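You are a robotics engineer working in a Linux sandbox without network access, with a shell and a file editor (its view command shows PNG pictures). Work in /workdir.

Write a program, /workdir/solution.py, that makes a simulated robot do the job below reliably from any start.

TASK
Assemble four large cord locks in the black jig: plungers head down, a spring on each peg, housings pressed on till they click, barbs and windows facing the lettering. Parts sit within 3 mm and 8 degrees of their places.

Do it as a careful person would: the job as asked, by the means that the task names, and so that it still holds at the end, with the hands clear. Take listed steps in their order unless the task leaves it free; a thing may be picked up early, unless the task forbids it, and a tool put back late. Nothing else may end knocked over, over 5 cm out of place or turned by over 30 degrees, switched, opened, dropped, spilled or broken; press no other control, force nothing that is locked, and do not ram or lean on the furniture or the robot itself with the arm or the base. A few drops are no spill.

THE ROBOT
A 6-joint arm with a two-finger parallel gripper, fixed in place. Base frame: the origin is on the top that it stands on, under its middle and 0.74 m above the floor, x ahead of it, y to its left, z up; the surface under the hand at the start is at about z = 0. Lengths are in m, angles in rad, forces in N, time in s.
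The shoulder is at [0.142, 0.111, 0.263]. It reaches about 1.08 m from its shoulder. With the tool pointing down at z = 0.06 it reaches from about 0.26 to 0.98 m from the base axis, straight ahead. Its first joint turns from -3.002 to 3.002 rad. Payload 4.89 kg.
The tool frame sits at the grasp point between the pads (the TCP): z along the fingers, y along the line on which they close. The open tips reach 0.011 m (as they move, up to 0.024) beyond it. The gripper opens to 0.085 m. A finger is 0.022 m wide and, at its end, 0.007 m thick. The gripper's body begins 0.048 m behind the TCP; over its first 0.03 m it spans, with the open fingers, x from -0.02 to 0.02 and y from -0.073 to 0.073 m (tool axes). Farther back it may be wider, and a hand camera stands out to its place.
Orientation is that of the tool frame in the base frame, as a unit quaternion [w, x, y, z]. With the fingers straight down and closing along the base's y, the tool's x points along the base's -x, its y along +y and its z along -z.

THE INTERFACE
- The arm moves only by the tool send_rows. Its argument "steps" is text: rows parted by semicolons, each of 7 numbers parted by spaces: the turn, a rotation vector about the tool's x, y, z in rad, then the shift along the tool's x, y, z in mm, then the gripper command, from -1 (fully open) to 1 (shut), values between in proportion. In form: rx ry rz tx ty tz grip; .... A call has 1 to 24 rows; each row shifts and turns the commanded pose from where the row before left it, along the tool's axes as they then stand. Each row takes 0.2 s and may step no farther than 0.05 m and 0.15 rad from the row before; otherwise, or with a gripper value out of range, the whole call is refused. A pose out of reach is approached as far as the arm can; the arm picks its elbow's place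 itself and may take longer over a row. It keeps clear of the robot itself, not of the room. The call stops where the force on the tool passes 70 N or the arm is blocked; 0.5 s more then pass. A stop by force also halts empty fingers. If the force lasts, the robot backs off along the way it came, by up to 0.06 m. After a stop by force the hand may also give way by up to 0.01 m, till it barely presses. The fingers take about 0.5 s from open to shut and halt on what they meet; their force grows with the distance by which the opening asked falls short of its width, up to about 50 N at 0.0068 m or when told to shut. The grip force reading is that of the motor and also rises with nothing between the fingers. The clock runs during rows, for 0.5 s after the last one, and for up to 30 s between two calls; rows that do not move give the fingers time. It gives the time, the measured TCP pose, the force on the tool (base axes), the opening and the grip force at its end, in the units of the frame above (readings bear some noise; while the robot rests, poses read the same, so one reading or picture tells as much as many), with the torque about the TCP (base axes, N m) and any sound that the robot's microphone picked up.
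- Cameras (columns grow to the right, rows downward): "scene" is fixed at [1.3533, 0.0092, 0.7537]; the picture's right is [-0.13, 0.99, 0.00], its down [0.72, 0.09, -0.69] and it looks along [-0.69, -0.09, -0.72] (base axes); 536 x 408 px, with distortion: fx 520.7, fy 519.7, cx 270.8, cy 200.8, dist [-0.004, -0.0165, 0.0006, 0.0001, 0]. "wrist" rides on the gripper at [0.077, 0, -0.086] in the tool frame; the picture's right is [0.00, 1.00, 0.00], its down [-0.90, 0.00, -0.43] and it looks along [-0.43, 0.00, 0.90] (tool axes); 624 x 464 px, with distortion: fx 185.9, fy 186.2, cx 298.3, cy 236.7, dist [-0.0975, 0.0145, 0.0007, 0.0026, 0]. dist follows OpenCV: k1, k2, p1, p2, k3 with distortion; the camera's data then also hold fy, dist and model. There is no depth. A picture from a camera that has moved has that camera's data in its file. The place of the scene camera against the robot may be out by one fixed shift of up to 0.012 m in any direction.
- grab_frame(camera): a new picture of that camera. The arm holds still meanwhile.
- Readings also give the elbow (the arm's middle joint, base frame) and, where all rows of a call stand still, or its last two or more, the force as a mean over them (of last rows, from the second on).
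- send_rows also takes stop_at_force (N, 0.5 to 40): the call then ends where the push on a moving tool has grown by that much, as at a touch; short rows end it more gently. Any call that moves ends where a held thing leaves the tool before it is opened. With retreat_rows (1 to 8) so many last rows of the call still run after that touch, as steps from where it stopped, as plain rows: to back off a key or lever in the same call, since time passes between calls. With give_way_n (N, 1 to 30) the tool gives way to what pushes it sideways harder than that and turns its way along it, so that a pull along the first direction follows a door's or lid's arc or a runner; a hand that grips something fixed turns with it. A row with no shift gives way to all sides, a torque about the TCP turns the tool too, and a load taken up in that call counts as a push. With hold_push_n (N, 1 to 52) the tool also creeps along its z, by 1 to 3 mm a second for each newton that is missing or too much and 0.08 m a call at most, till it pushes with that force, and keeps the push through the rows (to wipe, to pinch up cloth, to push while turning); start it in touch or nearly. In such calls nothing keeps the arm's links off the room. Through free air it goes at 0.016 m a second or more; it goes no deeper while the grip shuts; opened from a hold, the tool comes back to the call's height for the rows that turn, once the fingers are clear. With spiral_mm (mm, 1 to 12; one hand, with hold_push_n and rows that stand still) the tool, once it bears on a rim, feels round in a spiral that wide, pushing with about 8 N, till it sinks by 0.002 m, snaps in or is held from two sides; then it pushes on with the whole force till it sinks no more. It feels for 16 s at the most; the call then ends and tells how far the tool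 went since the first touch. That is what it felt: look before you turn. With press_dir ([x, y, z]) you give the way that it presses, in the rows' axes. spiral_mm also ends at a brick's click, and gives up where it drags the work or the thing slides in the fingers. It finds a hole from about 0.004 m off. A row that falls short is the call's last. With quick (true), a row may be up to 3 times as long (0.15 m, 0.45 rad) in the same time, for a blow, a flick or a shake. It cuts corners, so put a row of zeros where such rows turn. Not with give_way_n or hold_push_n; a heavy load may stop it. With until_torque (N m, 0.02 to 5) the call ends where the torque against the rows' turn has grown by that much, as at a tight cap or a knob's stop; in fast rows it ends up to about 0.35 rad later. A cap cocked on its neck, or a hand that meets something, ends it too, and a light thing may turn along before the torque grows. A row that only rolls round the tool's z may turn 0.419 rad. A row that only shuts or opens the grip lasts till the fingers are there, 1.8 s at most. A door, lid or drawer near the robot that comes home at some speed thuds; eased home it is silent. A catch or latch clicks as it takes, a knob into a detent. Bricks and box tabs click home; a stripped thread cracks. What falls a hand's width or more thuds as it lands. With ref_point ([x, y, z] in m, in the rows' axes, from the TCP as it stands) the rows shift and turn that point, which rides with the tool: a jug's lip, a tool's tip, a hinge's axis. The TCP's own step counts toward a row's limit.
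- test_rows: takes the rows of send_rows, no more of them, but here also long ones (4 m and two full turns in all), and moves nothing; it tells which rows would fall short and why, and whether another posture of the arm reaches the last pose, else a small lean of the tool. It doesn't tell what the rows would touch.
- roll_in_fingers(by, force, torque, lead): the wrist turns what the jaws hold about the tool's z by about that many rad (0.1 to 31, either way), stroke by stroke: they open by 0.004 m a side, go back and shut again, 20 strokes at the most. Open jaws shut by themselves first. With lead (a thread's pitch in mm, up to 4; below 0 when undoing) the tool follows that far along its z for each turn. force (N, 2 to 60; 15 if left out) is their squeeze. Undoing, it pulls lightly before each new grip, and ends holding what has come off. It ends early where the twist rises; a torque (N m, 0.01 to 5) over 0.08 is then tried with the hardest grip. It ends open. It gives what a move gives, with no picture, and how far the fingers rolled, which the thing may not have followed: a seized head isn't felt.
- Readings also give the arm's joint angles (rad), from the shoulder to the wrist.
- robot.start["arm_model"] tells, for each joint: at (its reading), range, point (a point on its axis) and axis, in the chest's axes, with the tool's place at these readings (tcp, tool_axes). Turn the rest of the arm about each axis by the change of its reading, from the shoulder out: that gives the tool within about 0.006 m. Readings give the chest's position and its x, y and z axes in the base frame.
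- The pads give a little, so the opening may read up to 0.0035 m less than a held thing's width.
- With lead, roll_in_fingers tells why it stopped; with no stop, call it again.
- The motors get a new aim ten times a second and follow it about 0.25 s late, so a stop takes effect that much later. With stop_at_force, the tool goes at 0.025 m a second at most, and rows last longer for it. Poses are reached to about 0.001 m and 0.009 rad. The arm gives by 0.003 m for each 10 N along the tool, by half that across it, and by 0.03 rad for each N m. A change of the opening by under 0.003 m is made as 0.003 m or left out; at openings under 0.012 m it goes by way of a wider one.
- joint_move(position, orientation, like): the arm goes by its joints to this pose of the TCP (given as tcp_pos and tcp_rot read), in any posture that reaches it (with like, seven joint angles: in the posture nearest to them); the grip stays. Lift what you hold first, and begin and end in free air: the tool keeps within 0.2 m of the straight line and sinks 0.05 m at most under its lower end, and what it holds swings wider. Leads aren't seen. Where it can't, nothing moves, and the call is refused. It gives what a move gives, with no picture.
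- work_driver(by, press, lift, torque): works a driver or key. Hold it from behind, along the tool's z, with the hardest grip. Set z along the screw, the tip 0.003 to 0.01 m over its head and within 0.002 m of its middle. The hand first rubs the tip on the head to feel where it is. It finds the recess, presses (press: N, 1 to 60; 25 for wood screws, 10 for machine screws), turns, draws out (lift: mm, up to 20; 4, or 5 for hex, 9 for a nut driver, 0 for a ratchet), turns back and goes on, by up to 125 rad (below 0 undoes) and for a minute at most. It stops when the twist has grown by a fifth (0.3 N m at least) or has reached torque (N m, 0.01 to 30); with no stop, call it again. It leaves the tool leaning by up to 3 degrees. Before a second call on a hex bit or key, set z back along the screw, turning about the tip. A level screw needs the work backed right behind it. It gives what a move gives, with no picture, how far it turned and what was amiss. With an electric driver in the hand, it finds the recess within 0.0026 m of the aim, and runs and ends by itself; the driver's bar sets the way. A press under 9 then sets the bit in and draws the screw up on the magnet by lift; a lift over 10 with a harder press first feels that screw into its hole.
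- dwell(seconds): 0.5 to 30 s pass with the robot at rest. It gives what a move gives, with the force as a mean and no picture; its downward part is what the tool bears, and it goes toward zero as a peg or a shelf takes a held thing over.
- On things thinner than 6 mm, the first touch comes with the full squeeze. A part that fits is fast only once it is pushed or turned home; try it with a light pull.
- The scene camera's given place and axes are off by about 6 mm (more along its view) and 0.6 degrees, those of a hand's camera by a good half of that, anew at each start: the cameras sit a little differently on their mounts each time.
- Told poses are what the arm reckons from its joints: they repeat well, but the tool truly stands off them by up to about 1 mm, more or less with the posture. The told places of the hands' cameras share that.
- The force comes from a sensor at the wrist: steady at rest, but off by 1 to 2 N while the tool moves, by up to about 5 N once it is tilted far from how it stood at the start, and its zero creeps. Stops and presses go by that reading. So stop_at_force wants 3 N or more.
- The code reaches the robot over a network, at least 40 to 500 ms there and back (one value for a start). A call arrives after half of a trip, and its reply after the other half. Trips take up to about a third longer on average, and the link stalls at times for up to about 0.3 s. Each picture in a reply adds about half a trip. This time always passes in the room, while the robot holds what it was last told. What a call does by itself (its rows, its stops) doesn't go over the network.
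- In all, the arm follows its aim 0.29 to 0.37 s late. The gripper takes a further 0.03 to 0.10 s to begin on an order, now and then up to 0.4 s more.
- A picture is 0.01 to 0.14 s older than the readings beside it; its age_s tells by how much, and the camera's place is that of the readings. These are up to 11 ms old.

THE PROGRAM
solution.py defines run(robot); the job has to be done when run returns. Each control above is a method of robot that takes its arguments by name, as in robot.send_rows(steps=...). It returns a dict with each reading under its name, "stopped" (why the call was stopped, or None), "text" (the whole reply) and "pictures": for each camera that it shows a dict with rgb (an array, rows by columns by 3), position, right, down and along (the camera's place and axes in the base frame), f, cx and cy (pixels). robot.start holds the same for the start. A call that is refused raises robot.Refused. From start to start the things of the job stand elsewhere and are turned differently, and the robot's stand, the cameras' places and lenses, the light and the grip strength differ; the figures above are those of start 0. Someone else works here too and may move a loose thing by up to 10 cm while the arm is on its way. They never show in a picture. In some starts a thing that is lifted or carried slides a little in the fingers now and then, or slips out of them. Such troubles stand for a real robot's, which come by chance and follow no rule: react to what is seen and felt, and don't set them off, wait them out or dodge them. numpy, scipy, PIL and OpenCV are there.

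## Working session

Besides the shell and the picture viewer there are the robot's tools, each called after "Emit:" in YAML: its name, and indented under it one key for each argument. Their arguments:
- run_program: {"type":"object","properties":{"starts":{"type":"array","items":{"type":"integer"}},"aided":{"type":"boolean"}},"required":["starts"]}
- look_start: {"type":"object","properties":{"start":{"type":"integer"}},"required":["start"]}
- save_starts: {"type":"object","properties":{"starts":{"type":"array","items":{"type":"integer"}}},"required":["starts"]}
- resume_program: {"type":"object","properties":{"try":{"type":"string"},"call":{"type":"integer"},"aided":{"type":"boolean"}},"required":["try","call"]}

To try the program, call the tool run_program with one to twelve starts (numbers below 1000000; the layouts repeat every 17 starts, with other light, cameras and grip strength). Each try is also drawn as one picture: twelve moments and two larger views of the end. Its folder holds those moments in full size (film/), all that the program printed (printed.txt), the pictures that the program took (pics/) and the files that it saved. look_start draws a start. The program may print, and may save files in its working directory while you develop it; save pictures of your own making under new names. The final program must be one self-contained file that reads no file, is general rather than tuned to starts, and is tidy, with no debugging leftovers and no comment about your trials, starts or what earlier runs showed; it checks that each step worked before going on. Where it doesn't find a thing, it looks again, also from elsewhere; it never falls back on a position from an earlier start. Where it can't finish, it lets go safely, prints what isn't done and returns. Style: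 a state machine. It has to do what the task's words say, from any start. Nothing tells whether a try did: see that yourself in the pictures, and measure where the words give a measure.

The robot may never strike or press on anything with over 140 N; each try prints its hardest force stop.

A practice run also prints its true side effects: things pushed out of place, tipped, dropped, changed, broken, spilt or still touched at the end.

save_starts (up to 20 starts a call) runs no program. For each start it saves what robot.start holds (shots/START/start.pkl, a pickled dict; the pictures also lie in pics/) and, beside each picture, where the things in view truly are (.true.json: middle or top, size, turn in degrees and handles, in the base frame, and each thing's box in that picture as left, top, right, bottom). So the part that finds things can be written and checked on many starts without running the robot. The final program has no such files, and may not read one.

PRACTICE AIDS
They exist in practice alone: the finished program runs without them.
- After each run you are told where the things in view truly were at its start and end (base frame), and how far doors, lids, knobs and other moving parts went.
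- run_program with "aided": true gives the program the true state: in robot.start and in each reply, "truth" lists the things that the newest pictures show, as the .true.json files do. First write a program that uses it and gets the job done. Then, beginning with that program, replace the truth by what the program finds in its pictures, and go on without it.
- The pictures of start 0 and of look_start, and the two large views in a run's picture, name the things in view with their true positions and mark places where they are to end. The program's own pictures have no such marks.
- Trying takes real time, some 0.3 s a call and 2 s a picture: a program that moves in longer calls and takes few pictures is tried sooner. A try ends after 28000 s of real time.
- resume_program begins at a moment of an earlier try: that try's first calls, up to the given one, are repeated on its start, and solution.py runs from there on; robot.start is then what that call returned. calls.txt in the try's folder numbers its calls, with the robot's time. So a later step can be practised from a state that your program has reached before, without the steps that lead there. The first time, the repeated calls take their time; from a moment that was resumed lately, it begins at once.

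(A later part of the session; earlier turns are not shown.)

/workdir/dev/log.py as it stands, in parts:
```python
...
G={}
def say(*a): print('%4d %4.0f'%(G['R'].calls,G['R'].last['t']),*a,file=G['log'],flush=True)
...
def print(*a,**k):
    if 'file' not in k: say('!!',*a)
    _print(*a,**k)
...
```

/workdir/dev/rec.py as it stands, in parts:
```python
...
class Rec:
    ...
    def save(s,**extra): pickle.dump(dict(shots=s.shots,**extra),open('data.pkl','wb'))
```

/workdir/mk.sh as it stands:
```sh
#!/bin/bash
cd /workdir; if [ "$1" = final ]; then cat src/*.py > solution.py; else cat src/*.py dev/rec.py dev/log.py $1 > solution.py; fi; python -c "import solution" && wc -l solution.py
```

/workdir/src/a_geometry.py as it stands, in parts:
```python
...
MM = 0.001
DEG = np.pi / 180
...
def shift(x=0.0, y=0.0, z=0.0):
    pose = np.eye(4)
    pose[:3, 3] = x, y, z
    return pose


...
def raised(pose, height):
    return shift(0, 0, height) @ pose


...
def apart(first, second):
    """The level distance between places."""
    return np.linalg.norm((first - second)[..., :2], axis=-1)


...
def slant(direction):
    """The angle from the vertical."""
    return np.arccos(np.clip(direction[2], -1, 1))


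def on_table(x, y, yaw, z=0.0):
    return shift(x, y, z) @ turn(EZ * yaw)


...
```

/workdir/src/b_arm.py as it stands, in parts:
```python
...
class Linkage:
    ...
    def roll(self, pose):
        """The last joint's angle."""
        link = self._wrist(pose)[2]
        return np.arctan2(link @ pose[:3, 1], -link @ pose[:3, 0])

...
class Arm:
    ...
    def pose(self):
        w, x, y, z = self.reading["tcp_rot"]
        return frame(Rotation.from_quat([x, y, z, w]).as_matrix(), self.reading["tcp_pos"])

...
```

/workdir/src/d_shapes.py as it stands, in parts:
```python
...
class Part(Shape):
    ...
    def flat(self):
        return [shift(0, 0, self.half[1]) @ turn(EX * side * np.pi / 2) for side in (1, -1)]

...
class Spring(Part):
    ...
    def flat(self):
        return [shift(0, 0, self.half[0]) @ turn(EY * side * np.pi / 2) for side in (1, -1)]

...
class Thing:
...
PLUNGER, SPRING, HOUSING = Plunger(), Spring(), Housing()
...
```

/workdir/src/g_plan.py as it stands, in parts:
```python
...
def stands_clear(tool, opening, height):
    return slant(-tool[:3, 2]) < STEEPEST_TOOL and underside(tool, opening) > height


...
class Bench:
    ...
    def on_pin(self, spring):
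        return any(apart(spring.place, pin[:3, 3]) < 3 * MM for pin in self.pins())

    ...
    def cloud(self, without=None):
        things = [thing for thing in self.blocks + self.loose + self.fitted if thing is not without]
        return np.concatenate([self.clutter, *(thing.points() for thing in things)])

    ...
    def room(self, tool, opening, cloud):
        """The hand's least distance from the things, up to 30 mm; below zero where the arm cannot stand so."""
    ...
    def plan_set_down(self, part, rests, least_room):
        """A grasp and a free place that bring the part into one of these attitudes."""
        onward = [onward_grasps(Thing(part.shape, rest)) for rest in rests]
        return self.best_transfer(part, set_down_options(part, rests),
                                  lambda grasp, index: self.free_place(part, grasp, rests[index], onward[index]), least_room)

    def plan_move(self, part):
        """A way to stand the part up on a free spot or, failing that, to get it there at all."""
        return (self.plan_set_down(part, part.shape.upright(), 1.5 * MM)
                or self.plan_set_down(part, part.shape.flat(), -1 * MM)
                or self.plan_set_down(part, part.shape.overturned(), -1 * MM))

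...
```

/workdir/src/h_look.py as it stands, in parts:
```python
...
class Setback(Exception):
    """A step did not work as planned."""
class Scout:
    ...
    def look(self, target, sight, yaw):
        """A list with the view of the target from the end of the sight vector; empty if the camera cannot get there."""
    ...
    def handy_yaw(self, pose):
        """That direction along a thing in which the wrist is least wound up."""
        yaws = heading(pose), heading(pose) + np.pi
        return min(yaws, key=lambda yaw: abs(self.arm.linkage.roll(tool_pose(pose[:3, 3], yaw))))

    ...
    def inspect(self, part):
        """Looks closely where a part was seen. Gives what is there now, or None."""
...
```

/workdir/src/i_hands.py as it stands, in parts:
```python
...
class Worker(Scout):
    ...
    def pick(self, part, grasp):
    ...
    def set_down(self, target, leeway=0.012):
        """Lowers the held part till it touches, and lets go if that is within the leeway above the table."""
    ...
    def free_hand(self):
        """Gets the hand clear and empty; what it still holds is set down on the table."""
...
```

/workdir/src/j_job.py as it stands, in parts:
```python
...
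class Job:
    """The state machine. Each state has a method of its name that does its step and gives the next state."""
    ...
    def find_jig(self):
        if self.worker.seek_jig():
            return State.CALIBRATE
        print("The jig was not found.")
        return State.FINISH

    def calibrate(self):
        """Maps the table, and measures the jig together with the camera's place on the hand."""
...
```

```bash
cd /workdir && cat dev/x_spring.py; echo ------; cat dev/x_106.py; echo ------; sed -n 1,365p src/d_shapes.py
```

```text
def run(robot):
    R=G['R']=Rec(robot); G['log']=open('log.txt','w'); job=Job(R); w=job.worker; b=job.bench; arm=job.arm
    job.find_jig(); job.calibrate()
    all_=SPRING.grips; rng=np.random.default_rng(1); res={}
    def lay(p,gr):
        for _ in range(30):
            t=on_table(*b.spots[rng.choice(np.argsort(apart(b.spots,b.jig.place+np.array([-.1,.17,0])))[:25])][:2],rng.uniform(-3.1,3.1))
            for rest in SPRING.flat():
                tool=gr.tool(t@rest)
                if stands_clear(tool,gr.width,-1.3*MM) and all(b.room(raised(tool,h),gr.width+12*MM,b.cloud(p))>.01 for h in(0,.05,.09)) and abs(arm.linkage.roll(tool))<2:
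                    return w.set_down(t@rest)
        raise Setback('no lay')
    p=None
    for n in range(36):
        try:
            if p is None:
                p=w.inspect([q for q in b.loose if q.shape is SPRING and b.on_pin(q)][0]); SPRING.grips=all_
                gr,t=b.plan_set_down(p,SPRING.flat(),0); w.pick(p,gr); lay(p,gr)
            T=[t for t in (w.snap() and R.truth) if t['name']=='large lock spring' and t['centre'][2]<.012]
            if T: p.pose[:2,3]=min(T,key=lambda t:apart(p.place,np.array(t['centre'])))['centre'][:2]
            if p not in b.loose: b.loose.append(p)
            p=w.inspect(p)
            if p is None or p.upright: p=None; continue
            z,pitch,op,low=VAR[n%len(VAR)]
            base=p.pose; opts=[]
            for tw,side,sg,ac in product((np.eye(4),turn(EY*np.pi)),(1,-1),(1,-1),(1,-1)):
                p.pose=base@tw
                pt=carry(inverse(p.pose),carry(p.pose,(0,0,z*MM))-EZ*1.8*MM)/MM
                g=grasp_at(p,grip(EY,4.3,pt,[.01],0),side,sg*pitch*DEG,ac*10.99*MM,.01*MM); g.opening=op*MM; t=g.tool(p.pose)
                if underside(t,g.width)>.3*MM and slant(-g.tool(np.eye(4))[:3,2])<75*DEG and b.room(t,g.opening,b.surroundings(p))>2*MM and arm.linkage.reaches(raised(t,.08)): opts.append((abs(arm.linkage.roll(t)),g,p.pose))
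            if not opts: say('noopt'); p.pose=base; continue
            _,gr,p.pose=min(opts,key=lambda o:o[0]); tool=gr.tool(p.pose)
            hover=nudge(tool,np.r_[gr.away*.035,0,0,0]); arm.set_opening(gr.opening); w.travel(hover); arm.settle(hover); arm.feel(tool,4,stride=2*MM)
            arm.feel(raised(tool,-2.9*MM),3); ex=underside(arm.pose,gr.opening); f0=arm.force
            if not low: arm.settle(raised(tool,ex))
            elif low==2: arm.aim=arm.pose; arm.opening=gr.opening; arm._send([arm.aim]*4,hold_push_n=3,press_dir=list(-arm.pose[2,:3])); 
            u=underside(arm.pose,gr.opening); f1=arm.force
            R.tag='before%d'%n; w.snap(); T=min([t for t in R.truth if t['name']=='large lock spring'],key=lambda t:apart(p.place,np.array(t['centre'])))
            loc=carry(inverse(arm.pose),T['centre'])/MM
            arm.set_opening(0.0); wd=arm.width; f2=arm.force; st=arm.reading['stopped']; R.tag='after%d'%n; w.snap()
            w.load=p,gr; b.loose.remove(p); arm.stride=arm.LOADED_STRIDE; arm.move(raised(arm.aim,.02)); ok=int(4<arm.width/MM<6)
            say('RESULT',n,(z,pitch,op,low),ok,'w %.1f %.1f'%(wd/MM,arm.width/MM),'touch %.2f under %.2f'%(ex/MM,u/MM),'Fz',f0[2],f1[2],f2[2],'y %.1f'%loc[1],st or ''); res.setdefault((z,pitch,op,low),[]).append(ok)
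            if ok: lay(p,gr)
            else: w.release()
        except Setback as e:
            say('!!',e); w.let_go(); p=None
        except IndexError: break
    print(res); R.save(mount=w.mount.offset,jig=b.jig.pose,area=w.area,walls=[(x.pose,x.half) for x in b.walls],start={k:v for k,v in robot.start.items() if k!='pictures'})

VAR=[(4,45,16.3,0),(4,45,16.3,2),(4,28,16.3,2),(4,45,10,2)]
------

def run(robot):
    R=G['R']=Rec(robot); G['log']=open('log.txt','w'); job=Job(R); w=job.worker; b=job.bench; arm=job.arm
    w.mount.offset=np.array([[0.9999926899201099, 0.0037249651158703903, 0.0008629839094478352, -0.003000416578069958], [-0.0037250688521131524, 0.9999930548703303, 0.00011863032034454449, -0.00026356309441506075], [-0.000862536022107734, -0.0001218441276283106, 0.9999996205927375, -0.00025303556499442286], [0.0, 0.0, 0.0, 1.0]]); b.jig=Thing(JIG,np.array([[-0.9999993360533587, -0.0011523423284450442, 0.0, 0.7030221723545702], [0.0011523423284450442, -0.9999993360533587, 0.0, -0.24494732604274366], [0.0, 0.0, 1.0, 0.0], [0.0, 0.0, 0.0, 1.0]])); w.area=np.array([[1.0, 0.0, 0.0, 0.702000000000001], [0.0, 1.0, 0.0, -0.24399999999999927], [0.0, 0.0, 1.0, 0.0], [0.0, 0.0, 0.0, 1.0]]); w.lowest=.034
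    b.walls=[Box(np.array(p),-np.array(h),np.array(h)) for p,h in [([[-8.905808244457808e-17, 1.0, 1.6066503372291847e-16, 0.7150000000000015], [-0.4848096202463371, -1.8369701987210297e-16, 0.8746197071393957, -0.5408764764951512], [0.8746197071393957, 0.0, 0.4848096202463371, 0.11132557359428949], [0.0, 0.0, 0.0, 1.0]], [0.155, 0.2250000000000002, 0.05]), ([[-1.8369701987210297e-16, 1.0, 0.0, 0.7020000000000008], [-1.0, -1.8369701987210297e-16, 0.0, -1.016999999999999], [0.0, 0.0, 1.0, 0.5], [0.0, 0.0, 0.0, 1.0]], [0.405, 2.0, 1.5])]]
    job.calibrated=True; job.MOST_SETBACKS=6
    for k,l in enumerate(b.locks):
        for s in ORDER[:3 if k<2 else 2]: l.parts.append(Thing(s,b.seat(l,s)))
        l.clicked=k<2
    job.find_jig=lambda: State.SURVEY
    job.run()
    R.save(); G['log'].close(); _print(open('log.txt').read())
------
# ---------------------------------------------------------------- shapes of the things

def lattice(low, high, pitch):
    """Points that fill a box evenly, its faces included."""
    axes = [np.linspace(a, b, int(np.ceil((b - a) / pitch - 1e-6)) + 1) for a, b in zip(low, high)]
    return np.stack(np.meshgrid(*axes, indexing="ij"), -1)


def thinned(points, count):
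    return points[np.random.default_rng(0).permutation(len(points))[:count]]


@dataclass
class Grip:
    """Two opposite places for the pads, in the part's own axes, and how deep and near to a pad's edge they may lie.

    Where the pads meet a rounded part askew, they touch it by the stagger to either side of the point.
    """
    axis: np.ndarray
    width: float
    point: np.ndarray
    depths: np.ndarray
    margin: float
    cost: float
    stagger: np.ndarray


def grip(axis, width, point, depths, margin, cost=0.0, stagger=(0, 0, 0)):
    return Grip(axis, width * MM, np.array(point) * MM, np.array(depths) * MM, margin * MM, cost, np.array(stagger) * MM)


@dataclass
class Mark:
    """A feature that tells a part's sides apart: it makes the bright points lighter than the dark ones."""
    bright: np.ndarray
    dark: np.ndarray
    shows_from: Callable
    threshold: float
    scale: float


class Shape:
    """A solid known by points on its sharp edges, each with the normals of the two faces that meet there."""
    channel = "white"
    contrast = 0.12

    def __init__(self):
        self.rim = np.zeros((0, 3, 3))

    def add_edge(self, start, end, first, second, spacing):
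        count = max(1, round(np.linalg.norm(end - start) / spacing))
        points = start + (np.arange(count) + 0.5)[:, None] / count * (end - start)
        normals = np.broadcast_to([first, second], (count, 2, 3))
        self.rim = np.concatenate([self.rim, np.concatenate([points[:, None], normals], 1)])

    def add_prism(self, corners, low, high, axis, spacing, caps=(True, True)):
        """The edges of a polygon drawn out along an axis; seen against the axis, the solid lies to its left."""
        ahead = np.roll(corners, -1, 0)
        normals = unit(np.cross(ahead - corners, axis))
        for a, b, normal, before in zip(corners, ahead, normals, np.roll(normals, 1, 0)):
            for wanted, level, sign in zip(caps, (low, high), (-1, 1)):
                if wanted:
                    self.add_edge(a + level * axis, b + level * axis, normal, sign * axis, spacing)
            self.add_edge(a + low * axis, a + high * axis, normal, before, spacing)

    def solid(self, points):
        return np.zeros(points.shape[:-1], bool)

    def outline(self, eye):
        """The edge points where the surface turns away from the eye, and the outward direction across the view."""
        points, first, second = self.rim.transpose(1, 0, 2)
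        sight = unit(points - eye)
        a, b = (first * sight).sum(1), (second * sight).sum(1)
        turning = a * b < 0
        points, sight = points[turning], sight[turning]
        outward = unit(np.abs(b[turning, None]) * first[turning] + np.abs(a[turning, None]) * second[turning])
        steps = np.arange(1.0, 30.0, 1.5)[:, None, None] * MM
        visible = ~self.solid(points + 0.4 * MM * outward - steps * sight).any(0)
        return points[visible], outward[visible]


class Part(Shape):
    """A part of a lock. Its origin is its middle, x runs along it, z points up as it is assembled.

    Marks tell its flips apart, while its twins are poses that make no difference. Looks are sets of directions
    to see it from. It is lowered from entry above its seat, at the offsets of search, till it stops within seat_play.
    """
    marks = ()
    twins = seat_turns = [np.eye(4)]

    def sample_volume(self):
        """Points on its surface (skin), well inside it (core) and just outside it (shell)."""
        grid = lattice(-self.half - 5 * MM, self.half + 5 * MM, 0.5 * MM)
        inside = self.solid(grid)
        depth, height = ndimage.distance_transform_edt(inside) / 2, ndimage.distance_transform_edt(~inside) / 2
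        self.spans = [(-self.half, self.half)]
        self.skin = thinned(grid[inside & (depth < 0.6)], 900)
        self.core = thinned(grid[depth >= 1.4], 48)
        self.shell = thinned(grid[(height > 2) & (height < 4)], 64)

    def upright(self):
        return [shift(0, 0, self.half[2])]

    def flat(self):
        return [shift(0, 0, self.half[1]) @ turn(EX * side * np.pi / 2) for side in (1, -1)]

    def overturned(self):
        return []

    def rests(self):
        """All poses in which it stays on a level top."""
        return self.upright() + self.flat() + self.overturned()

    def resting_height(self, axes):
        return -(self.skin @ axes[2]).min()

    def covers(self, eye, points):
        """Which lines of sight through these points meet the part."""
        reach = np.linalg.norm(self.half)
        sight = unit(points - eye)
        nearest = points - (points * sight).sum(-1, keepdims=True) * sight
        return self.solid(nearest + np.arange(-reach, reach, 1.5 * MM)[:, None, None] * sight).any(0)


class Plunger(Part):
    """The head is on -z, the barb on -y."""
    name = "plunger"
    half = np.array([15.8, 3.1, 10.75]) * MM
    HALF_PROFILE = [(0, -10.75), (7.5, -10.5), (13.8, -9.75), (15.3, -8.55), (15.8, -5.75), (15.8, 6.25), (14.6, 9.05),
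                    (11.8, 10.75), (4.0, 10.75), (2.9, 9.45), (2.9, 2.55), (1.45, 2.55), (0.75, 13.85)]
    grips = [grip(EY, 6.5, (0, 0, 6.75), [3.5], 2.5),
             *(grip(EY, 6.5, (x, 0, 6.75), [3.5], 3, cost=0.4) for x in (-9, 9)),
             *(grip(EX, 31.6, (0, 0, z), [2, 3, 4.5], 1.75, cost=0.6) for z in (2, 4.5)),
             *(grip(EZ, 21.5, (x, 0, 0.1), [2, 3, 4.5], 2, cost=0.9) for x in (-8, 8))]
    flips = [np.eye(4), turn(EZ * np.pi)]
    looks = [[(0, -42), (0, 0), (0, 42)], [(25, 0), (0, 0)], [(-25, 0), (12, 0)]]
    seat_height, entry, seat_play, seat_force = 26.75 * MM, 10 * MM, 1.4 * MM, 12
    search = [(0, 0), (1.2, 0), (-1.2, 0), (0, 0.9), (0, -0.9), (2.6, 0), (-2.6, 0), (0, 1.8), (0, -1.8)]

    def __init__(self):
        super().__init__()
        right = np.array(self.HALF_PROFILE)
        profile = np.r_[right, right[:0:-1] * (-1, 1)]
        angles = -np.arange(12) * np.pi / 6
        holes = [(x, 3.75) + 4.05 * np.c_[np.cos(angles), np.sin(angles)] for x in (-9, 9)]
        for loop in (profile, *holes):
            self.add_prism(np.insert(loop, 1, 0, 1) * MM, -3.0 * MM, 3.0 * MM, -EY, 1.3 * MM)
        x, _, z = self.rim[:, 0].T
        self.rim = self.rim[(np.abs(x) > 2 * MM) | (z < 0)]
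        self.face = np.zeros((300, 340), np.uint8)
        cv2.fillPoly(self.face, [np.round((loop + (17, 15)) * 10).astype(np.int32) for loop in (profile, *holes)], 1)
        self.sample_volume()
        barb = lattice((-0.7, -4.1, 0), (0.7, -3.7, 0), 0.35).reshape(-1, 3) * MM
        self.marks = [Mark(barb, np.r_[barb - EX * 2.9 * MM, barb + EX * 2.9 * MM],
                           lambda to_eye: abs(to_eye[1]) < 0.07, threshold=0.15, scale=0.4)]

    def solid(self, points):
        column = np.clip(points[..., 0] / MM * 10 + 170, 0, 339).astype(int)
        row = np.clip(points[..., 2] / MM * 10 + 150, 0, 299).astype(int)
        peg = (np.abs(points[..., 0]) < 2 * MM) & (points[..., 2] > 2.55 * MM)
        return (self.face[row, column] > 0) & (np.abs(points[..., 1]) < np.where(peg, 1.0 * MM, 3.0 * MM))


class Housing(Part):
    """A pebble with its mouth on -z and its window on -y."""
    name = "housing"
    half = np.array([21.4, 7.1, 13.85]) * MM
    SQUARENESS = (2.55, 4.5)
    HOLES, HOLE_RADIUS = (-9 * MM, 9 * MM), 4.55 * MM
    grips = [grip(EY, 13.7, (0, 0, 0), [6, 4], 4), grip(EX, 43.2, (0, 0, 0), [3, 3.5, 4.5, 6], 2.9),
             grip(EZ, 27.8, (0, 0, 0), [3, 4.5, 6], 2.9, cost=0.3)]
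    flips = [np.eye(4), turn(EZ * np.pi), turn(EX * np.pi), turn(EY * np.pi)]
    looks = [[(0, -42), (0, 0), (0, 42)], [(0, 52), (0, -52)]]
    seat_height, entry, seat_play, seat_force = 38 * MM, 27 * MM, 5 * MM, 4
    search = [(0, 0), (2.5, 0), (-2.5, 0), (0, 1.3), (0, -1.3), (5, 0), (-5, 0)]

    def __init__(self):
        super().__init__()
        for angle in np.arange(16) * np.pi / 8:
            radial = np.array([np.cos(angle), 0, np.sin(angle)])
            for x in self.HOLES:
                for side in (1, -1):
                    point = self.on_face(*(EX * x + self.HOLE_RADIUS * radial)[::2], side)
                    self.rim = np.concatenate([self.rim, [[point, side * EY, -radial]]])
        self.sample_volume()
        for angle in np.array([18, -18, 36, -36]) * DEG:
            axis = turn(EY * angle)[:3, 0]
            touch = self.support(axis) / MM
            self.grips = self.grips + [grip(axis, 2 * touch @ axis, (0, 0, 0), [4.5, 6], 2.9, 1.0, touch - (touch @ axis) * axis)]
        z = np.linspace(-7.5, -4, 8) * MM
        window = Mark(np.r_[self.on_face(-3 * MM, z, -1), self.on_face(3 * MM, z, -1)], self.on_face(0.0, z, -1),
                      lambda to_eye: to_eye[1] < -0.45 and abs(to_eye[0]) < 0.5, threshold=0.25, scale=0.3)
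        mouth = Mark(self.on_rim(5.2, -5.2), self.on_rim(1, -1), lambda to_eye: to_eye[2] < -0.88, threshold=0.2, scale=0.4)
        lips = [Mark(self.on_rim(4.4 * side), self.on_rim(6 * side, 2.3 * side),
                     lambda to_eye, side=side: -0.88 < to_eye[2] < -0.4 and side * to_eye[1] > 0, threshold=0.12, scale=0.2)
                for side in (1, -1)]
        self.marks = [window, mouth, *lips]

    def overturned(self):
        return [shift(0, 0, self.half[2]) @ turn(EX * np.pi)]

    def on_rim(self, *levels):
        """Points along the side with the mouth, so many millimetres off the middle plane."""
        p, q = self.SQUARENESS
        x, y = np.array(list(product([-11, -9, -7, -5, -3, 3, 5, 7, 9, 11], levels))).T * MM
        z = ((1 - np.abs(y / self.half[1]) ** q) ** (p / q) - np.abs(x / self.half[0]) ** p) ** (1 / p)
        return np.c_[x, y, -z * self.half[2]]

    def on_face(self, x, z, side):
        p, q = self.SQUARENESS
        radius = (np.abs(x / self.half[0]) ** p + np.abs(z / self.half[2]) ** p) ** (1 / p)
        return np.stack(np.broadcast_arrays(x, side * self.half[1] * (1 - radius ** q) ** (1 / q), z), -1)

    def solid(self, points):
        p, q = self.SQUARENESS
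        x, y, z = np.moveaxis(np.abs(points / self.half).astype(np.float32), -1, 0)
        bored = np.hypot(np.abs(points[..., 0]) - self.HOLES[1], points[..., 2]) < self.HOLE_RADIUS
        return ((x ** p + z ** p) ** (q / p) + y ** q < 1) & ~bored

    def support(self, directions):
        """The points of the pebble that lie farthest in these directions."""
        p, q = (n / (n - 1) for n in self.SQUARENESS)
        x, y, z = np.moveaxis(np.abs(directions * self.half) + 1e-12, -1, 0)
        flat = (x ** p + z ** p) ** (1 / p)
        whole = (flat ** q + y ** q) ** (1 / q)
        scale = (flat / whole) ** (q - 1)
        point = np.stack([scale * (x / flat) ** (p - 1), (y / whole) ** (q - 1), scale * (z / flat) ** (p - 1)], -1)
        return point * self.half * np.sign(directions)

    def outline(self, eye):
        across = unit(np.cross(eye, np.eye(3)[np.argmin(np.abs(eye))]))
        angles = np.arange(192)[:, None] * np.pi / 96
        outward = np.cos(angles) * across + np.sin(angles) * unit(np.cross(eye, across))
        for _ in range(3):
            points = self.support(outward)
            sight = unit(points - eye)
            outward = unit(outward - (outward * sight).sum(1, keepdims=True) * sight)
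        run = np.cumsum(np.linalg.norm(points - np.roll(points, 1, 0), axis=1))
        even = np.unique(np.searchsorted(run, np.linspace(0, run[-1], 72, endpoint=False)))
        rim, face, wall = self.rim.transpose(1, 0, 2)
        sight = unit(rim - eye)
        a, b = (face * sight).sum(1), (wall * sight).sum(1)
        near = (a < -0.35) & (b > 0.05)
        into_hole = unit(b[near, None] * face[near] - a[near, None] * wall[near])
        return np.r_[points[even], rim[near]], np.r_[outward[even], into_hole]


class Spring(Part):
    name = "spring"
    half = np.array([2.2, 2.2, 9.0]) * MM
    grips = [grip(EY, 4.3, (0, 0, 5), [4, 2, 1.2], 1.1), grip(EY, 4.3, (0, 0, 7), [2, 1.2], 1.1, cost=0.5),
             grip(EY, 4.3, (0, 0, 4), [0.6], 0.6, cost=0.3), grip(EZ, 18, (0, 0, 0), [1.5, 1.2], 1, cost=1.5)]
    twins = [turn(EZ * yaw * DEG) for yaw in (0, 90, 45, 135)] + [turn(EY * np.pi)]
    seat_turns = [turn(EZ * yaw * DEG) for yaw in (0, 180, 90, 270)]
    looks = [[(0, -27), (0, 0), (0, 27)], [(27, 0), (-27, 0)]]
    seat_height, entry, seat_play, seat_force = 38.5 * MM, 15 * MM, 5 * MM, 4
    search = [(0, 0), (1.3, 0), (-1.3, 0), (0, 1.2), (0, -1.2), (2.6, 0), (-2.6, 0),
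              (1.3, 1.2), (1.3, -1.2), (-1.3, 1.2), (-1.3, -1.2), (3.9, 0), (-3.9, 0)]

    def __init__(self):
        super().__init__()
        angles = np.arange(20) * np.pi / 10
        self.add_prism(np.c_[np.cos(angles), np.sin(angles), 0 * angles] * self.half[0], -self.half[2], self.half[2], EZ, 1 * MM)
        self.sample_volume()

    def flat(self):
        return [shift(0, 0, self.half[0]) @ turn(EY * side * np.pi / 2) for side in (1, -1)]

    def solid(self, points):
        return (np.hypot(points[..., 0], points[..., 1]) < self.half[0]) & (np.abs(points[..., 2]) < self.half[2])


class Block(Shape):
    """A long box on the table, origin under its middle.

    Its colour is a channel that rises through the tone on it. Extras are smaller boxes (low and high corner) on it,
    posts are such boxes too thin to hide anything, and ledges are other heights at which a part can rest there.
    """

    def __init__(self, name, colour, tone, size, extras=(), posts=(), ledges=()):
        super().__init__()
        self.name, self.colour, self.tone, self.contrast = name, colour, tone, (tone[1] - tone[0]) / 2
        self.channel = "light" if colour == "wood" else colour
        self.size = np.array(size) * MM
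        self.floors = np.array([size[2], *ledges]) * MM
        corners = np.array([(1, 1, 0), (-1, 1, 0), (-1, -1, 0), (1, -1, 0)]) * self.size / 2
        self.add_prism(corners, 0.0, self.size[2], EZ, 2.5 * MM, caps=(False, True))
        self.spans = [(corners[2], corners[0] + EZ * self.size[2]), *np.array(extras) * MM]
        grids = [lattice(low, high, 2 * MM) for low, high in [*self.spans, *np.array(posts) * MM]]
        self.skin = np.concatenate([face.reshape(-1, 3) for grid in grids
                                    for face in (grid[:, :, -1], grid[[0, -1]], grid[:, [0, -1]])])


@dataclass(eq=False)
class Thing:
    shape: Shape
    pose: np.ndarray
    agreement: float = 0.0
    merit: float = 0.0
    ground: float = 0.0
    passed_over: bool = False

    @property
    def place(self):
        return self.pose[:3, 3]

    @property
    def upright(self):
        return bool(slant(self.pose[:3, 2]) < 6 * DEG)

    def seen_within(self, pose, distance, angle):
        """Whether the thing was well seen, this close to a pose."""
        miss = gap(pose, self.pose)
        return self.agreement > 0.4 and np.linalg.norm(miss[:3]) < distance and np.linalg.norm(miss[3:]) < angle

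    def levelled(self):
        """The nearest pose in which a plunger or housing stands or lies on its ground."""
        rest = min(self.shape.rests(), key=lambda rest: np.linalg.norm(rest[2, :3] - self.pose[2, :3]))
        return on_table(*self.place[:2], heading(self.pose), self.ground) @ rest

    def off_level(self):
        return np.abs(self.points() - carry(self.levelled(), self.shape.skin)).max()

    def points(self):
        return carry(self.pose, self.shape.skin)

    def boxes(self):
        return [Box(self.pose, low, high) for low, high in self.shape.spans]


LIKELY, SURE = 0.58, 0.7
SLOTS = np.array([-78, -26, 26, 78]) * MM
SLOT_LENGTH, SLOT_FLOOR, SLOT_PLAY = 33 * MM, 16 * MM, 9 * DEG
PINS = np.array([-57, -19, 19, 57]) * MM

PLUNGER, SPRING, HOUSING = Plunger(), Spring(), Housing()
JIG = Block("jig", "black", (0.6, 0.9), (211.6, 38.4, 22), [((-128, -12, 0), (128, 12, 5))], ledges=[16, 30])
SPRING_RACK = Block("spring rack", "red", (0.2, 0.6), (150, 30, 14),
                    posts=[((x - 1, -1, 14), (x + 1, 1, 24)) for x in PINS / MM])
PLUNGER_RACK = Block("plunger rack", "wood", (0.1, 0.35), (184, 30, 14))
HOUSING_RACK = Block("housing rack", "wood", (0.1, 0.35), (210, 30, 10),
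                     [((x - 15, -3, 10), (x + 15, 3, 21)) for x in SLOTS / MM])
ORDER = (PLUNGER, SPRING, HOUSING)


@dataclass(eq=False)
class Lock:
    """What has been put together in one slot of the jig. It is doubtful till its top part has been checked."""
    slot: float
    parts: list = field(default_factory=list)
    doubtful: bool = False
    clicked: bool = False
    given_up: bool = False
    vain_presses: int = 0
    squeezes: int = 0

    @property
    def done(self):
        return self.clicked and not self.doubtful

    @property
    def lacking(self):
        return ORDER[len(self.parts):]
```

```bash
cd /workdir && cat > dev/x_stand.py <<'E'

def run(robot):
    R=G['R']=Rec(robot); G['log']=open('log.txt','w'); job=Job(R); w=job.worker; b=job.bench; arm=job.arm
    job.find_jig(); job.calibrate()
    rng=np.random.default_rng(1); res=[]
    def lay(p):
        gr,_=b.plan_set_down(p,SPRING.flat(),0); w.pick(p,gr)
        for _ in range(60):
            t=on_table(*b.spots[rng.choice(np.argsort(apart(b.spots,b.jig.place+np.array([-.1,.17,0])))[:40])][:2],rng.uniform(-3.1,3.1))
            for rest in SPRING.flat():
                tool=gr.tool(t@rest)
                if stands_clear(tool,gr.width,-1.3*MM) and all(b.room(raised(tool,h),gr.width+12*MM,b.cloud(p))>.01 for h in(0,.05,.09)) and abs(arm.linkage.roll(tool))<2.5:
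                    return w.set_down(t@rest)
        raise Setback('no lay')
    p=None
    for n in range(24):
        try:
            if p is None: p=w.inspect([q for q in b.loose if q.shape is SPRING and b.on_pin(q)][0])
            if p.upright: lay(p); p=w.inspect(p)
            if p is None or p.upright: continue
            gr,t=b.plan_move(p); w.pick(p,gr); w.set_down(t); up=p.upright; t=gr.tool(t)
            p=w.inspect(p); say('RESULT',n,'planned up',up,'tilt %.0f camz %.2f'%(slant(-t[:3,2])/DEG,t[2,0]),'is',p and p.upright); res.append((up,p and p.upright))
        except Setback as e:
            say('!!',e); res.append(str(e)); w.free_hand()
            T=[t for t in (w.look(arm.pose[:3,3]*(1,1,0),np.array([0,0,.3]),w.handy_yaw(b.jig.pose)) and R.truth) if t['name']=='large lock spring' and t['centre'][2]<.012]
            p=None
            if T: p=Thing(SPRING,shift(*T[0]['centre'])); b.loose.append(p); p=w.inspect(p)
        except IndexError: break
    print(res); R.save(mount=w.mount.offset,jig=b.jig.pose,area=w.area,walls=[(x.pose,x.half) for x in b.walls],start={k:v for k,v in robot.start.items() if k!='pictures'})
E
./mk.sh dev/x_stand.py
```

```text
2521 solution.py
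```

Emit:
run_program:
  starts: [76]
  aided: true

```text
start 76: the program ran to its end; ended at 1991 s after 905 calls; force stops 4, the hardest at 70 N; side effects: none; picture: runs/043_start76/film.png
truly, at the start (base frame, m): large lock plunger middle [0.715, 0.05, 0.012], turned 157.0 degrees; large lock spring middle [0.629, -0.018, 0.023], turned 178.0 degrees; large lock plunger middle [0.976, -0.055, 0.012], turned 114.0 degrees; large lock spring middle [0.591, -0.017, 0.023], turned 178.0 degrees; large lock plunger middle [0.502, -0.28, 0.012], turned 10.0 degrees; large lock spring middle [0.553, -0.016, 0.023], turned 178.0 degrees; large lock plunger middle [0.715, -0.099, 0.012], turned 119.0 degrees; large lock spring middle [0.515, -0.015, 0.023], turned 178.0 degrees; large lock housing middle [0.928, 0.005, 0.007], turned -84.0 degrees; large lock housing middle [0.639, -0.103, 0.007], turned 91.0 degrees; large lock housing middle [0.564, -0.252, 0.007], turned 171.0 degrees; large lock housing middle [0.851, 0.019, 0.007], turned 164.0 degrees; yellow cord tip middle [0.435, -0.164, 0.006], turned 180.0 degrees; housing rack middle [0.703, -0.235, 0.011], turned 180.0 degrees; spring rack middle [0.572, -0.017, 0.011], turned 178.0 degrees; yellow cord tip middle [0.394, -0.164, 0.006], turned -180.0 degrees
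truly, at the end (base frame, m): large lock plunger middle [0.715, 0.05, 0.012], turned 157.0 degrees; large lock spring middle [0.645, 0.091, 0.002], turned 71.0 degrees; large lock plunger middle [0.976, -0.055, 0.012], turned 114.0 degrees; large lock spring middle [0.603, -0.03, 0.023], turned 176.0 degrees; large lock plunger middle [0.715, -0.099, 0.012], turned 119.0 degrees; large lock housing middle [0.928, 0.005, 0.007], turned -84.0 degrees; large lock housing middle [0.639, -0.103, 0.007], turned 91.0 degrees; large lock housing middle [0.851, 0.019, 0.007], turned 164.0 degrees; plunger rack middle [0.808, -0.05, 0.007], turned 180.0 degrees; spring rack middle [0.585, -0.03, 0.011], turned 178.0 degrees; housing rack middle [0.703, -0.235, 0.011], turned 180.0 degrees
[(False, False), (True, True), (False, False), (True, True), (False, False), (True, True), (False, False), (False, False), (True, True), (True, True), (True, True), 'the spring is not in the fingers as it should be', (False, False), (False, False), 'the spring is not in the fingers as it should be', (False, False), (True, True), (True, True), (False, False), (True, True), (False, False), (True, True), (False, False), (False, False)]
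```

```bash
cd /workdir; grep -v 'lifted\|carried\|NEW' runs/043_start76/log.txt | cut -c1-170 | head -150
```

```text
   0    0 == find_jig None None
  10   11 == calibrate None None
  41   67 jig [703.2 -145.2 0.0 | 180.0 0.0 0.0] mount [2.0 -1.2 0.4 | 0.3 -0.0 0.1] [('s', 0.9), ('s', 0.9), ('s', 0.9), ('s', 0.9), ('h', 0.84), ('h', 0.78), ('h', 0.81
  47  100 insp spring [629.7 -18.9 23.0 | -91.6 0.0 0.0] 0.90 lead 0.0 gr 14 true [629 -18  23] y178 t0 d[-0.7  0.9  0. ]
  47  100 pick w4.3 o16.3 tilt 35 camz -0.57 held [-6.3 -0.0 26.3 | 180.0 -35.0 180.0] under 14.8
  54  118    feel left 2.7 under 14.2 xy [ 0.09 -0.09] F [-0.4 -2.3  0.3] 
  62  135    feel left 5.8 under 0.3 xy [0.11 0.24] F [1.  2.  2.5] 
  74  160 insp spring [602.2 132.0 2.2 | 114.3 90.0 0.0] 0.77 lead 0.0 gr 0 true [602 132   2] y-156 t90 d[-0.2 -0.  -0.2]
  74  160 pick w4.3 o16.3 tilt 0 camz 0.00 held [5.0 -0.0 23.0 | 0.0 -90.0 0.0] under 1.0
  80  179    feel left 2.7 under 0.1 xy [-0.15  0.13] F [-0.2 -0.6  0.4] 
  81  180    STOP stopped in row 1: the force on the tool passed its limit at 70 N (the readings are from after the stop); the commanded pose is now the measured one [] w
  87  193    feel left 6.2 under 1.1 xy [-0.67 -0.17] F [0.5 0.3 0.9] 
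  98  212 insp spring [604.8 107.1 2.2 | 20.0 90.0 0.0] 0.78 lead 0.0 gr 0 true [604 107   2] y110 t90 d[-0.8 -0.1 -0.2]
  98  212 RESULT 0 planned up False tilt 0 camz 0.00 is False
  98  212 pick w4.3 o16.3 tilt 55 camz 0.82 held [-6.9 -0.0 26.9 | 180.0 -35.0 180.0] under 0.4
 104  230    feel left 2.9 under 0.4 xy [ 0.28 -0.37] F [ 0.2 -1.6  1.6] 
 111  244    feel left 5.4 under 1.4 xy [0.53 0.2 ] F [-0.7  0.1 -0.2] 
 121  259 insp spring [603.0 90.0 9.0 | -91.6 0.0 0.0] 0.61 lead 0.0 gr 0 true [603  90   9] y30 t180 d[-0.  0. -0.]
 121  259 RESULT 1 planned up True tilt 35 camz -0.57 is True
 121  259 pick w4.3 o16.3 tilt 35 camz -0.57 held [-6.3 0.0 26.3 | 0.0 35.0 180.0] under 0.8
 127  280    feel left 2.7 under 0.2 xy [ 0.17 -0.  ] F [-0.2  2.   1.1] 
 135  298    feel left 5.7 under 0.3 xy [ 0.28 -0.05] F [0.8 3.  1.9] 
 148  323 insp spring [601.7 68.8 2.2 | 89.3 90.0 0.0] 0.79 lead 0.0 gr 0 true [601  69   2] y179 t90 d[-0.7  0.2 -0.2]
 148  323 pick w4.3 o16.3 tilt 0 camz 0.00 held [5.0 0.0 23.0 | 0.0 -90.0 0.0] under 1.0
 154  343    feel left 2.8 under 0.3 xy [ 0.19 -0.11] F [-0.6 -0.4  0.4] 
 161  357    feel left 5.8 under 0.6 xy [-0.3  -0.27] F [-0.4 -0.2  0.5] 
 172  376 insp spring [623.9 67.8 2.2 | 19.4 90.0 0.0] 0.81 lead 0.0 gr 0 true [623  68   2] y110 t90 d[-0.9  0.2 -0.2]
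 172  376 RESULT 2 planned up False tilt 0 camz 0.00 is False
 172  376 pick w4.3 o16.3 tilt 55 camz 0.82 held [-6.9 0.0 26.9 | -180.0 -35.0 -180.0] under 0.4
 178  394    feel left 2.6 under 0.1 xy [-0.16  0.23] F [-0.1 -1.3  2.2] 
 185  408    feel left 5.7 under 1.5 xy [0.2 0.1] F [-0.3  0.5  0.1] 
 195  423 insp spring [623.7 68.8 9.0 | -91.6 0.0 0.0] 0.57 lead 0.0 gr 0 true [623  69   9] y30 t0 d[-0.7  0.2 -0. ]
 195  423 RESULT 3 planned up True tilt 35 camz -0.57 is True
 195  423 pick w4.3 o16.3 tilt 35 camz -0.57 held [-6.3 -0.0 26.3 | 0.0 35.0 180.0] under 0.8
 201  444    feel left 2.9 under 0.4 xy [-0.14  0.03] F [-0.2  2.1  1.6] 
 209  461    feel left 5.9 under 0.5 xy [0.22 0.14] F [0.3 2.3 2.5] 
 222  487 insp spring [601.4 132.1 2.2 | 102.6 90.0 0.0] 0.78 lead 0.0 gr 0 true [601 132   2] y-168 t90 d[-0.4 -0.1 -0.2]
 222  487 pick w4.3 o16.3 tilt 0 camz 0.00 held [5.0 -0.0 23.0 | 0.0 -90.0 0.0] under 1.0
 228  507    feel left 0.0 under 0.1 xy [-0.23  0.22] F [-0.6  0.4  1.7] 
 229  508    feel left 2.6 under 0.1 xy [-0.23  0.22] F [-0.5  0.5  1.4] 
 236  522    feel left 5.2 under -0.1 xy [ 0.55 -0.4 ] F [-0.2  0.4  1.1] 
 247  541 insp spring [624.3 110.4 2.2 | 20.6 90.0 0.0] 0.81 lead 0.0 gr 0 true [624 111   2] y-70 t90 d[-0.3  0.6 -0.2]
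 247  541 RESULT 4 planned up False tilt 0 camz 0.00 is False
 247  541 pick w4.3 o16.3 tilt 55 camz 0.82 held [-6.9 -0.0 26.9 | -180.0 -35.0 -180.0] under 0.4
 253  559    feel left 2.7 under 0.2 xy [0.08 0.44] F [ 0.2 -2.4  2.7] 
 260  573    feel left 4.9 under 1.0 xy [ 0.49 -0.1 ] F [-0.9  0.3  0.2] 
 270  588 insp spring [624.0 89.7 9.0 | -91.6 0.0 0.0] 0.60 lead 0.0 gr 0 no truth
 270  588 RESULT 5 planned up True tilt 35 camz -0.57 is True
 270  588 pick w4.3 o16.3 tilt 35 camz -0.57 held [-6.3 -0.0 26.3 | 0.0 35.0 180.0] under 0.8
 277  609    feel left 2.7 under 0.2 xy [0.15 0.42] F [-0.4  2.5  1.5] 
 283  627    feel left 5.8 under -0.0 xy [0.62 0.44] F [-0.2  2.6  2.2] 
 296  652 insp spring [643.7 69.3 2.2 | 89.1 90.0 0.0] 0.75 lead 0.0 gr 0 true [643  70   2] y178 t90 d[-0.7  0.7 -0.2]
 296  652 pick w4.3 o16.3 tilt 0 camz -0.00 held [5.0 0.0 23.0 | 0.0 -90.0 0.0] under 1.0
 306  678    feel left 2.7 under 0.1 xy [-0.12  0.3 ] F [-1.2 -0.2  0.6] 
 314  693    feel left 6.4 under 1.2 xy [-0.28 -0.19] F [-0.7  0.   1.3] 
 326  718 insp spring [642.7 84.5 2.2 | 159.9 90.0 0.0] 0.76 lead 0.0 gr 0 true [642  85   2] y70 t90 d[-0.7  0.5 -0.2]
 326  718 RESULT 6 planned up False tilt 0 camz -0.00 is False
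 326  718 pick w4.3 o16.3 tilt 0 camz 0.00 held [5.0 0.0 23.0 | 0.0 -90.0 0.0] under 1.0
 332  737    feel left 2.8 under 0.2 xy [0.43 0.14] F [-0.8  0.4  1.2] 
 340  754    feel left 5.1 under -0.1 xy [ 0.34 -0.19] F [-1.1 -0.1  0.9] 
 351  773 insp spring [644.9 111.0 2.2 | 20.1 90.0 0.0] 0.80 lead 0.0 gr 0 true [644 112   2] y-70 t90 d[-0.9  1.  -0.2]
 351  773 RESULT 7 planned up False tilt 0 camz 0.00 is False
 351  773 pick w4.3 o16.3 tilt 55 camz 0.82 held [-6.9 0.0 26.9 | -180.0 -35.0 -180.0] under 0.4
 357  790    feel left 3.0 under 0.4 xy [0.33 0.23] F [ 0.  -2.2  2.6] 
 364  804    feel left 5.5 under 1.8 xy [0.66 0.2 ] F [-1.1  0.6 -0.1] 
 374  819 insp spring [644.6 110.9 9.0 | -91.6 0.0 0.0] 0.52 lead 0.0 gr 0 no truth
 374  819 RESULT 8 planned up True tilt 35 camz -0.57 is True
 374  819 pick w4.3 o16.3 tilt 35 camz -0.57 held [-6.3 0.0 26.3 | 0.0 35.0 180.0] under 0.8
 380  839    feel left 2.8 under 0.3 xy [0.7  0.03] F [-0.7  2.   2. ] 
 386  856    feel left 5.9 under 0.4 xy [0.14 0.73] F [ 0.2 -2.2  2.6] 
 397  878 insp spring [582.0 89.1 2.2 | 30.5 90.0 0.0] 0.80 lead 0.0 gr 0 true [582  90   2] y120 t90 d[-0.   0.9 -0.2]
 397  878 pick w4.3 o16.3 tilt 55 camz 0.82 held [-6.9 0.0 26.9 | 180.0 -35.0 180.0] under 0.4
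 403  895    feel left 2.6 under 0.1 xy [ 0.17 -0.22] F [-0.4 -2.   2.3] 
 411  910    feel left 5.3 under 1.2 xy [0.62 0.3 ] F [-1.1  0.7  0.5] 
 421  926 insp spring [582.1 69.1 9.0 | -91.6 0.0 0.0] 0.53 lead 0.0 gr 0 no truth
 421  926 RESULT 9 planned up True tilt 35 camz -0.57 is True
 421  926 pick w4.3 o16.3 tilt 35 camz -0.57 held [-6.3 0.0 26.3 | 0.0 35.0 180.0] under 0.8
 429  949    feel left 2.4 under -0.1 xy [-0.18  0.48] F [-0.4  2.   1.8] 
 435  966    feel left 6.2 under 0.3 xy [0.21 0.54] F [ 0.4 -0.9  3.6] 
 445  984 insp spring [539.4 89.2 2.2 | 6.1 90.0 0.0] 0.78 lead 0.0 gr 0 true [539  90   2] y96 t90 d[-0.4  0.8 -0.2]
 445  984 pick w4.3 o16.3 tilt 55 camz 0.82 held [-6.9 0.0 26.9 | 180.0 -35.0 180.0] under 0.4
 452 1003    feel left 2.9 under 0.4 xy [ 0.09 -0.19] F [ 0.3 -0.7  2.6] 
 460 1019    feel left 5.5 under 1.5 xy [0.19 0.05] F [-1.  -0.9  0.1] 
 471 1037 insp spring [539.8 68.8 9.0 | -91.6 0.0 0.0] 0.55 lead 0.0 gr 0 no truth
 471 1037 RESULT 10 planned up True tilt 35 camz -0.57 is True
 471 1037 pick w4.3 o16.3 tilt 35 camz -0.57 held [-6.3 0.0 26.3 | 0.0 35.0 180.0] under 0.8
 477 1054    feel left 2.8 under 0.2 xy [0.31 0.19] F [-0.3  1.7  1.7] 
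 478 1055 !! the spring is not in the fingers as it should be
 493 1080 insp spring [518.8 128.2 2.2 | 40.5 90.0 0.0] 0.81 lead 0.0 gr 0 true [518 129   2] y-49 t90 d[-0.8  0.8 -0.2]
 493 1080 pick w4.3 o16.3 tilt 0 camz 0.00 held [5.0 -0.0 23.0 | 0.0 -90.0 0.0] under 1.0
 499 1098    feel left 2.9 under 0.3 xy [0.26 0.01] F [-0.8  0.2  1. ] 
 506 1112    feel left 5.1 under -0.1 xy [ 0.31 -0.15] F [-0.4  0.2  1.1] 
 518 1137 insp spring [499.7 133.9 2.2 | 140.7 90.0 0.0] 0.77 lead 0.0 gr 0 true [499 134   2] y-130 t90 d[-0.7  0.1 -0.2]
 518 1137 RESULT 12 planned up False tilt 0 camz 0.00 is False
 518 1137 pick w4.3 o16.3 tilt 0 camz 0.00 held [5.0 0.0 23.0 | 0.0 -90.0 0.0] under 1.0
 527 1160    feel left 0.0 under 0.2 xy [ 0.24 -0.04] F [-1.   0.   1.1] 
 528 1162    feel left 2.7 under 0.2 xy [ 0.34 -0.04] F [-1.1  0.1  1.2] 
 536 1179    feel left 5.2 under 0.0 xy [ 0.19 -0.17] F [-0.5  0.1  1.5] 
 548 1204 insp spring [497.1 130.1 2.2 | 139.9 90.0 0.0] 0.75 lead 0.0 gr 0 true [497 131   2] y50 t90 d[-0.1  0.9 -0.2]
 548 1204 RESULT 13 planned up False tilt 0 camz 0.00 is False
 548 1204 pick w4.3 o16.3 tilt 0 camz 0.00 held [5.0 0.0 23.0 | 0.0 -90.0 0.0] under 1.0
 554 1223    feel left 2.8 under 0.2 xy [0.54 0.33] F [-0.8 -0.4  0.9] 
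 555 1224    STOP stopped in row 1: the force on the tool passed its limit at 70 N (the readings are from after the stop); the commanded pose is now the measured one [] w
 555 1224 !! the spring is not in the fingers as it should be
 569 1248 insp spring [500.9 134.7 2.2 | 139.4 90.0 0.0] 0.78 lead 0.0 gr 0 true [500 135   2] y49 t90 d[-0.9  0.3 -0.2]
 569 1248 pick w18.0 o30.0 tilt 0 camz 0.00 held [9.2 -0.0 22.5 | -90.0 -90.0 0.0] under 0.7
 574 1264    feel left 3.0 under 0.4 xy [ 0.54 -0.07] F [-0.2 -0.4  1.2] 
 582 1280    feel left 6.2 under 0.3 xy [-0.2  0. ] F [-0.9 -0.4  1.6] 
 592 1299 insp spring [581.1 131.9 2.2 | 0.4 90.0 0.0] 0.82 lead 0.0 gr 0 true [581 132   2] y-90 t90 d[-0.1  0.1 -0.2]
 592 1299 RESULT 15 planned up False tilt 0 camz 0.00 is False
 592 1299 pick w4.3 o16.3 tilt 55 camz 0.82 held [-6.9 0.0 26.9 | -180.0 -35.0 -180.0] under 0.4
 601 1320    feel left 2.8 under 0.3 xy [ 0.4  -0.22] F [ 0.  -1.3  3.2] 
 608 1334    feel left 5.3 under 1.6 xy [ 0.08 -0.6 ] F [-1.2  0.4  0. ] 
 618 1350 insp spring [581.9 131.4 9.0 | -91.6 0.0 0.0] 0.61 lead 0.0 gr 0 no truth
 618 1350 RESULT 16 planned up True tilt 35 camz -0.57 is True
 618 1350 pick w4.3 o16.3 tilt 45 camz 0.71 held [4.3 -0.0 28.0 | -180.0 45.0 -180.0] under 0.9
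 625 1368    feel left 2.7 under 0.2 xy [-0.12 -0.28] F [-0.8  2.4  2.1] 
 631 1385    feel left 5.7 under 1.1 xy [0.43 0.58] F [-0.7 -2.8  1.2] 
 643 1413 insp spring [624.5 47.6 2.2 | 64.6 90.0 0.0] 0.79 lead 0.0 gr 0 true [624  48   2] y-26 t90 d[-0.5  0.4 -0.2]
 643 1413 pick w4.3 o16.3 tilt 55 camz 0.82 held [-6.9 0.0 26.9 | 180.0 -35.0 180.0] under 0.4
 649 1431    feel left 2.7 under 0.2 xy [ 0.43 -0.03] F [ 0.  -3.1  1.4] 
 657 1446    feel left 5.3 under 1.3 xy [ 0.33 -0.36] F [-0.7  1.3  0.6] 
 667 1462 insp spring [623.8 68.5 9.0 | -91.6 0.0 0.0] 0.62 lead 0.0 gr 0 no truth
 667 1462 RESULT 17 planned up True tilt 35 camz -0.57 is True
 667 1462 pick w4.3 o16.3 tilt 35 camz -0.57 held [-6.3 -0.0 26.3 | 0.0 35.0 180.0] under 0.8
 677 1489    feel left 2.6 under 0.1 xy [0.34 0.07] F [-0.1  1.8  1.7] 
 683 1506    feel left 6.6 under 1.1 xy [0.07 0.48] F [0.5 2.5 3. ] 
 696 1532 insp spring [625.3 132.5 2.2 | 101.1 90.0 0.0] 0.78 lead 0.0 gr 0 true [625 133   2] y11 t90 d[-0.3  0.5 -0.2]
 696 1532 pick w4.3 o16.3 tilt 0 camz 0.00 held [5.0 0.0 23.0 | 0.0 -90.0 0.0] under 1.0
 703 1552    feel left 3.0 under 0.4 xy [-0.22  0.48] F [-0.6 -0.3  0.6] 
 704 1553    STOP stopped in row 1: the force on the tool passed its limit at 70 N (the readings are from after the stop); the commanded pose is now the measured one [] w
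 705 1554    STOP stopped in row 2: the force on the tool passed its limit at 70 N (the readings are from after the stop); the commanded pose is now the measured one [] w
 711 1567    feel left 5.2 under 0.1 xy [-0.21 -0.  ] F [-0.7  0.   0.9] 
 721 1583 insp spring [644.5 132.0 2.2 | 0.0 90.0 0.0] 0.82 lead 0.0 gr 0 true [644 133   2] y-90 t90 d[-0.5  1.  -0.2]
 721 1583 RESULT 18 planned up False tilt 0 camz 0.00 is False
 721 1583 pick w4.3 o16.3 tilt 55 camz 0.82 held [-6.9 -0.0 26.9 | -180.0 -35.0 -180.0] under 0.4
 731 1606    feel left 2.6 under 0.1 xy [0.1  0.67] F [-0.2 -0.3  3.5] 
 738 1620    feel left 5.6 under 1.6 xy [0.92 0.3 ] F [-0.9  0.7  0.3] 
 748 1635 insp spring [666.4 131.7 9.0 | -91.6 0.0 0.0] 0.55 lead 0.0 gr 0 true [666 132   9] y-90 t0 d[-0.4  0.3 -0. ]
 748 1635 RESULT 19 planned up True tilt 35 camz -0.57 is True
 748 1635 pick w4.3 o16.3 tilt 35 camz -0.57 held [-6.3 0.0 26.3 | 0.0 35.0 180.0] under 0.8
 756 1658    feel left 2.9 under 0.4 xy [0.23 0.06] F [-0.2  2.3  1.8] 
 764 1674    feel left 6.1 under 0.6 xy [-0.12 -0.35] F [0.2 0.6 3.2] 
 776 1699 insp spring [622.6 88.4 2.2 | 156.0 90.0 0.0] 0.79 lead 0.0 gr 0 true [622  89   2] y-114 t90 d[-0.6  0.6 -0.2]
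 776 1699 pick w4.3 o16.3 tilt 0 camz 0.00 held [5.0 0.0 23.0 | 0.0 -90.0 0.0] under 1.0
 786 1724    feel left 2.7 under 0.0 xy [0.21 0.29] F [-0.9  0.5  0.5] 
 794 1740    feel left 4.9 under -0.2 xy [-0.13 -0.88] F [-1.1  0.3  1.3] 
 805 1759 insp spring [623.8 88.8 2.2 | 19.5 90.0 0.0] 0.80 lead 0.0 gr 0 true [624  89   2] y109 t90 d[ 0.2  0.2 -0.2]
 805 1759 RESULT 20 planned up False tilt 0 camz 0.00 is False
 805 1759 pick w4.3 o16.3 tilt 55 camz 0.82 held [-6.9 -0.0 26.9 | -180.0 -35.0 -180.0] under 0.4
```

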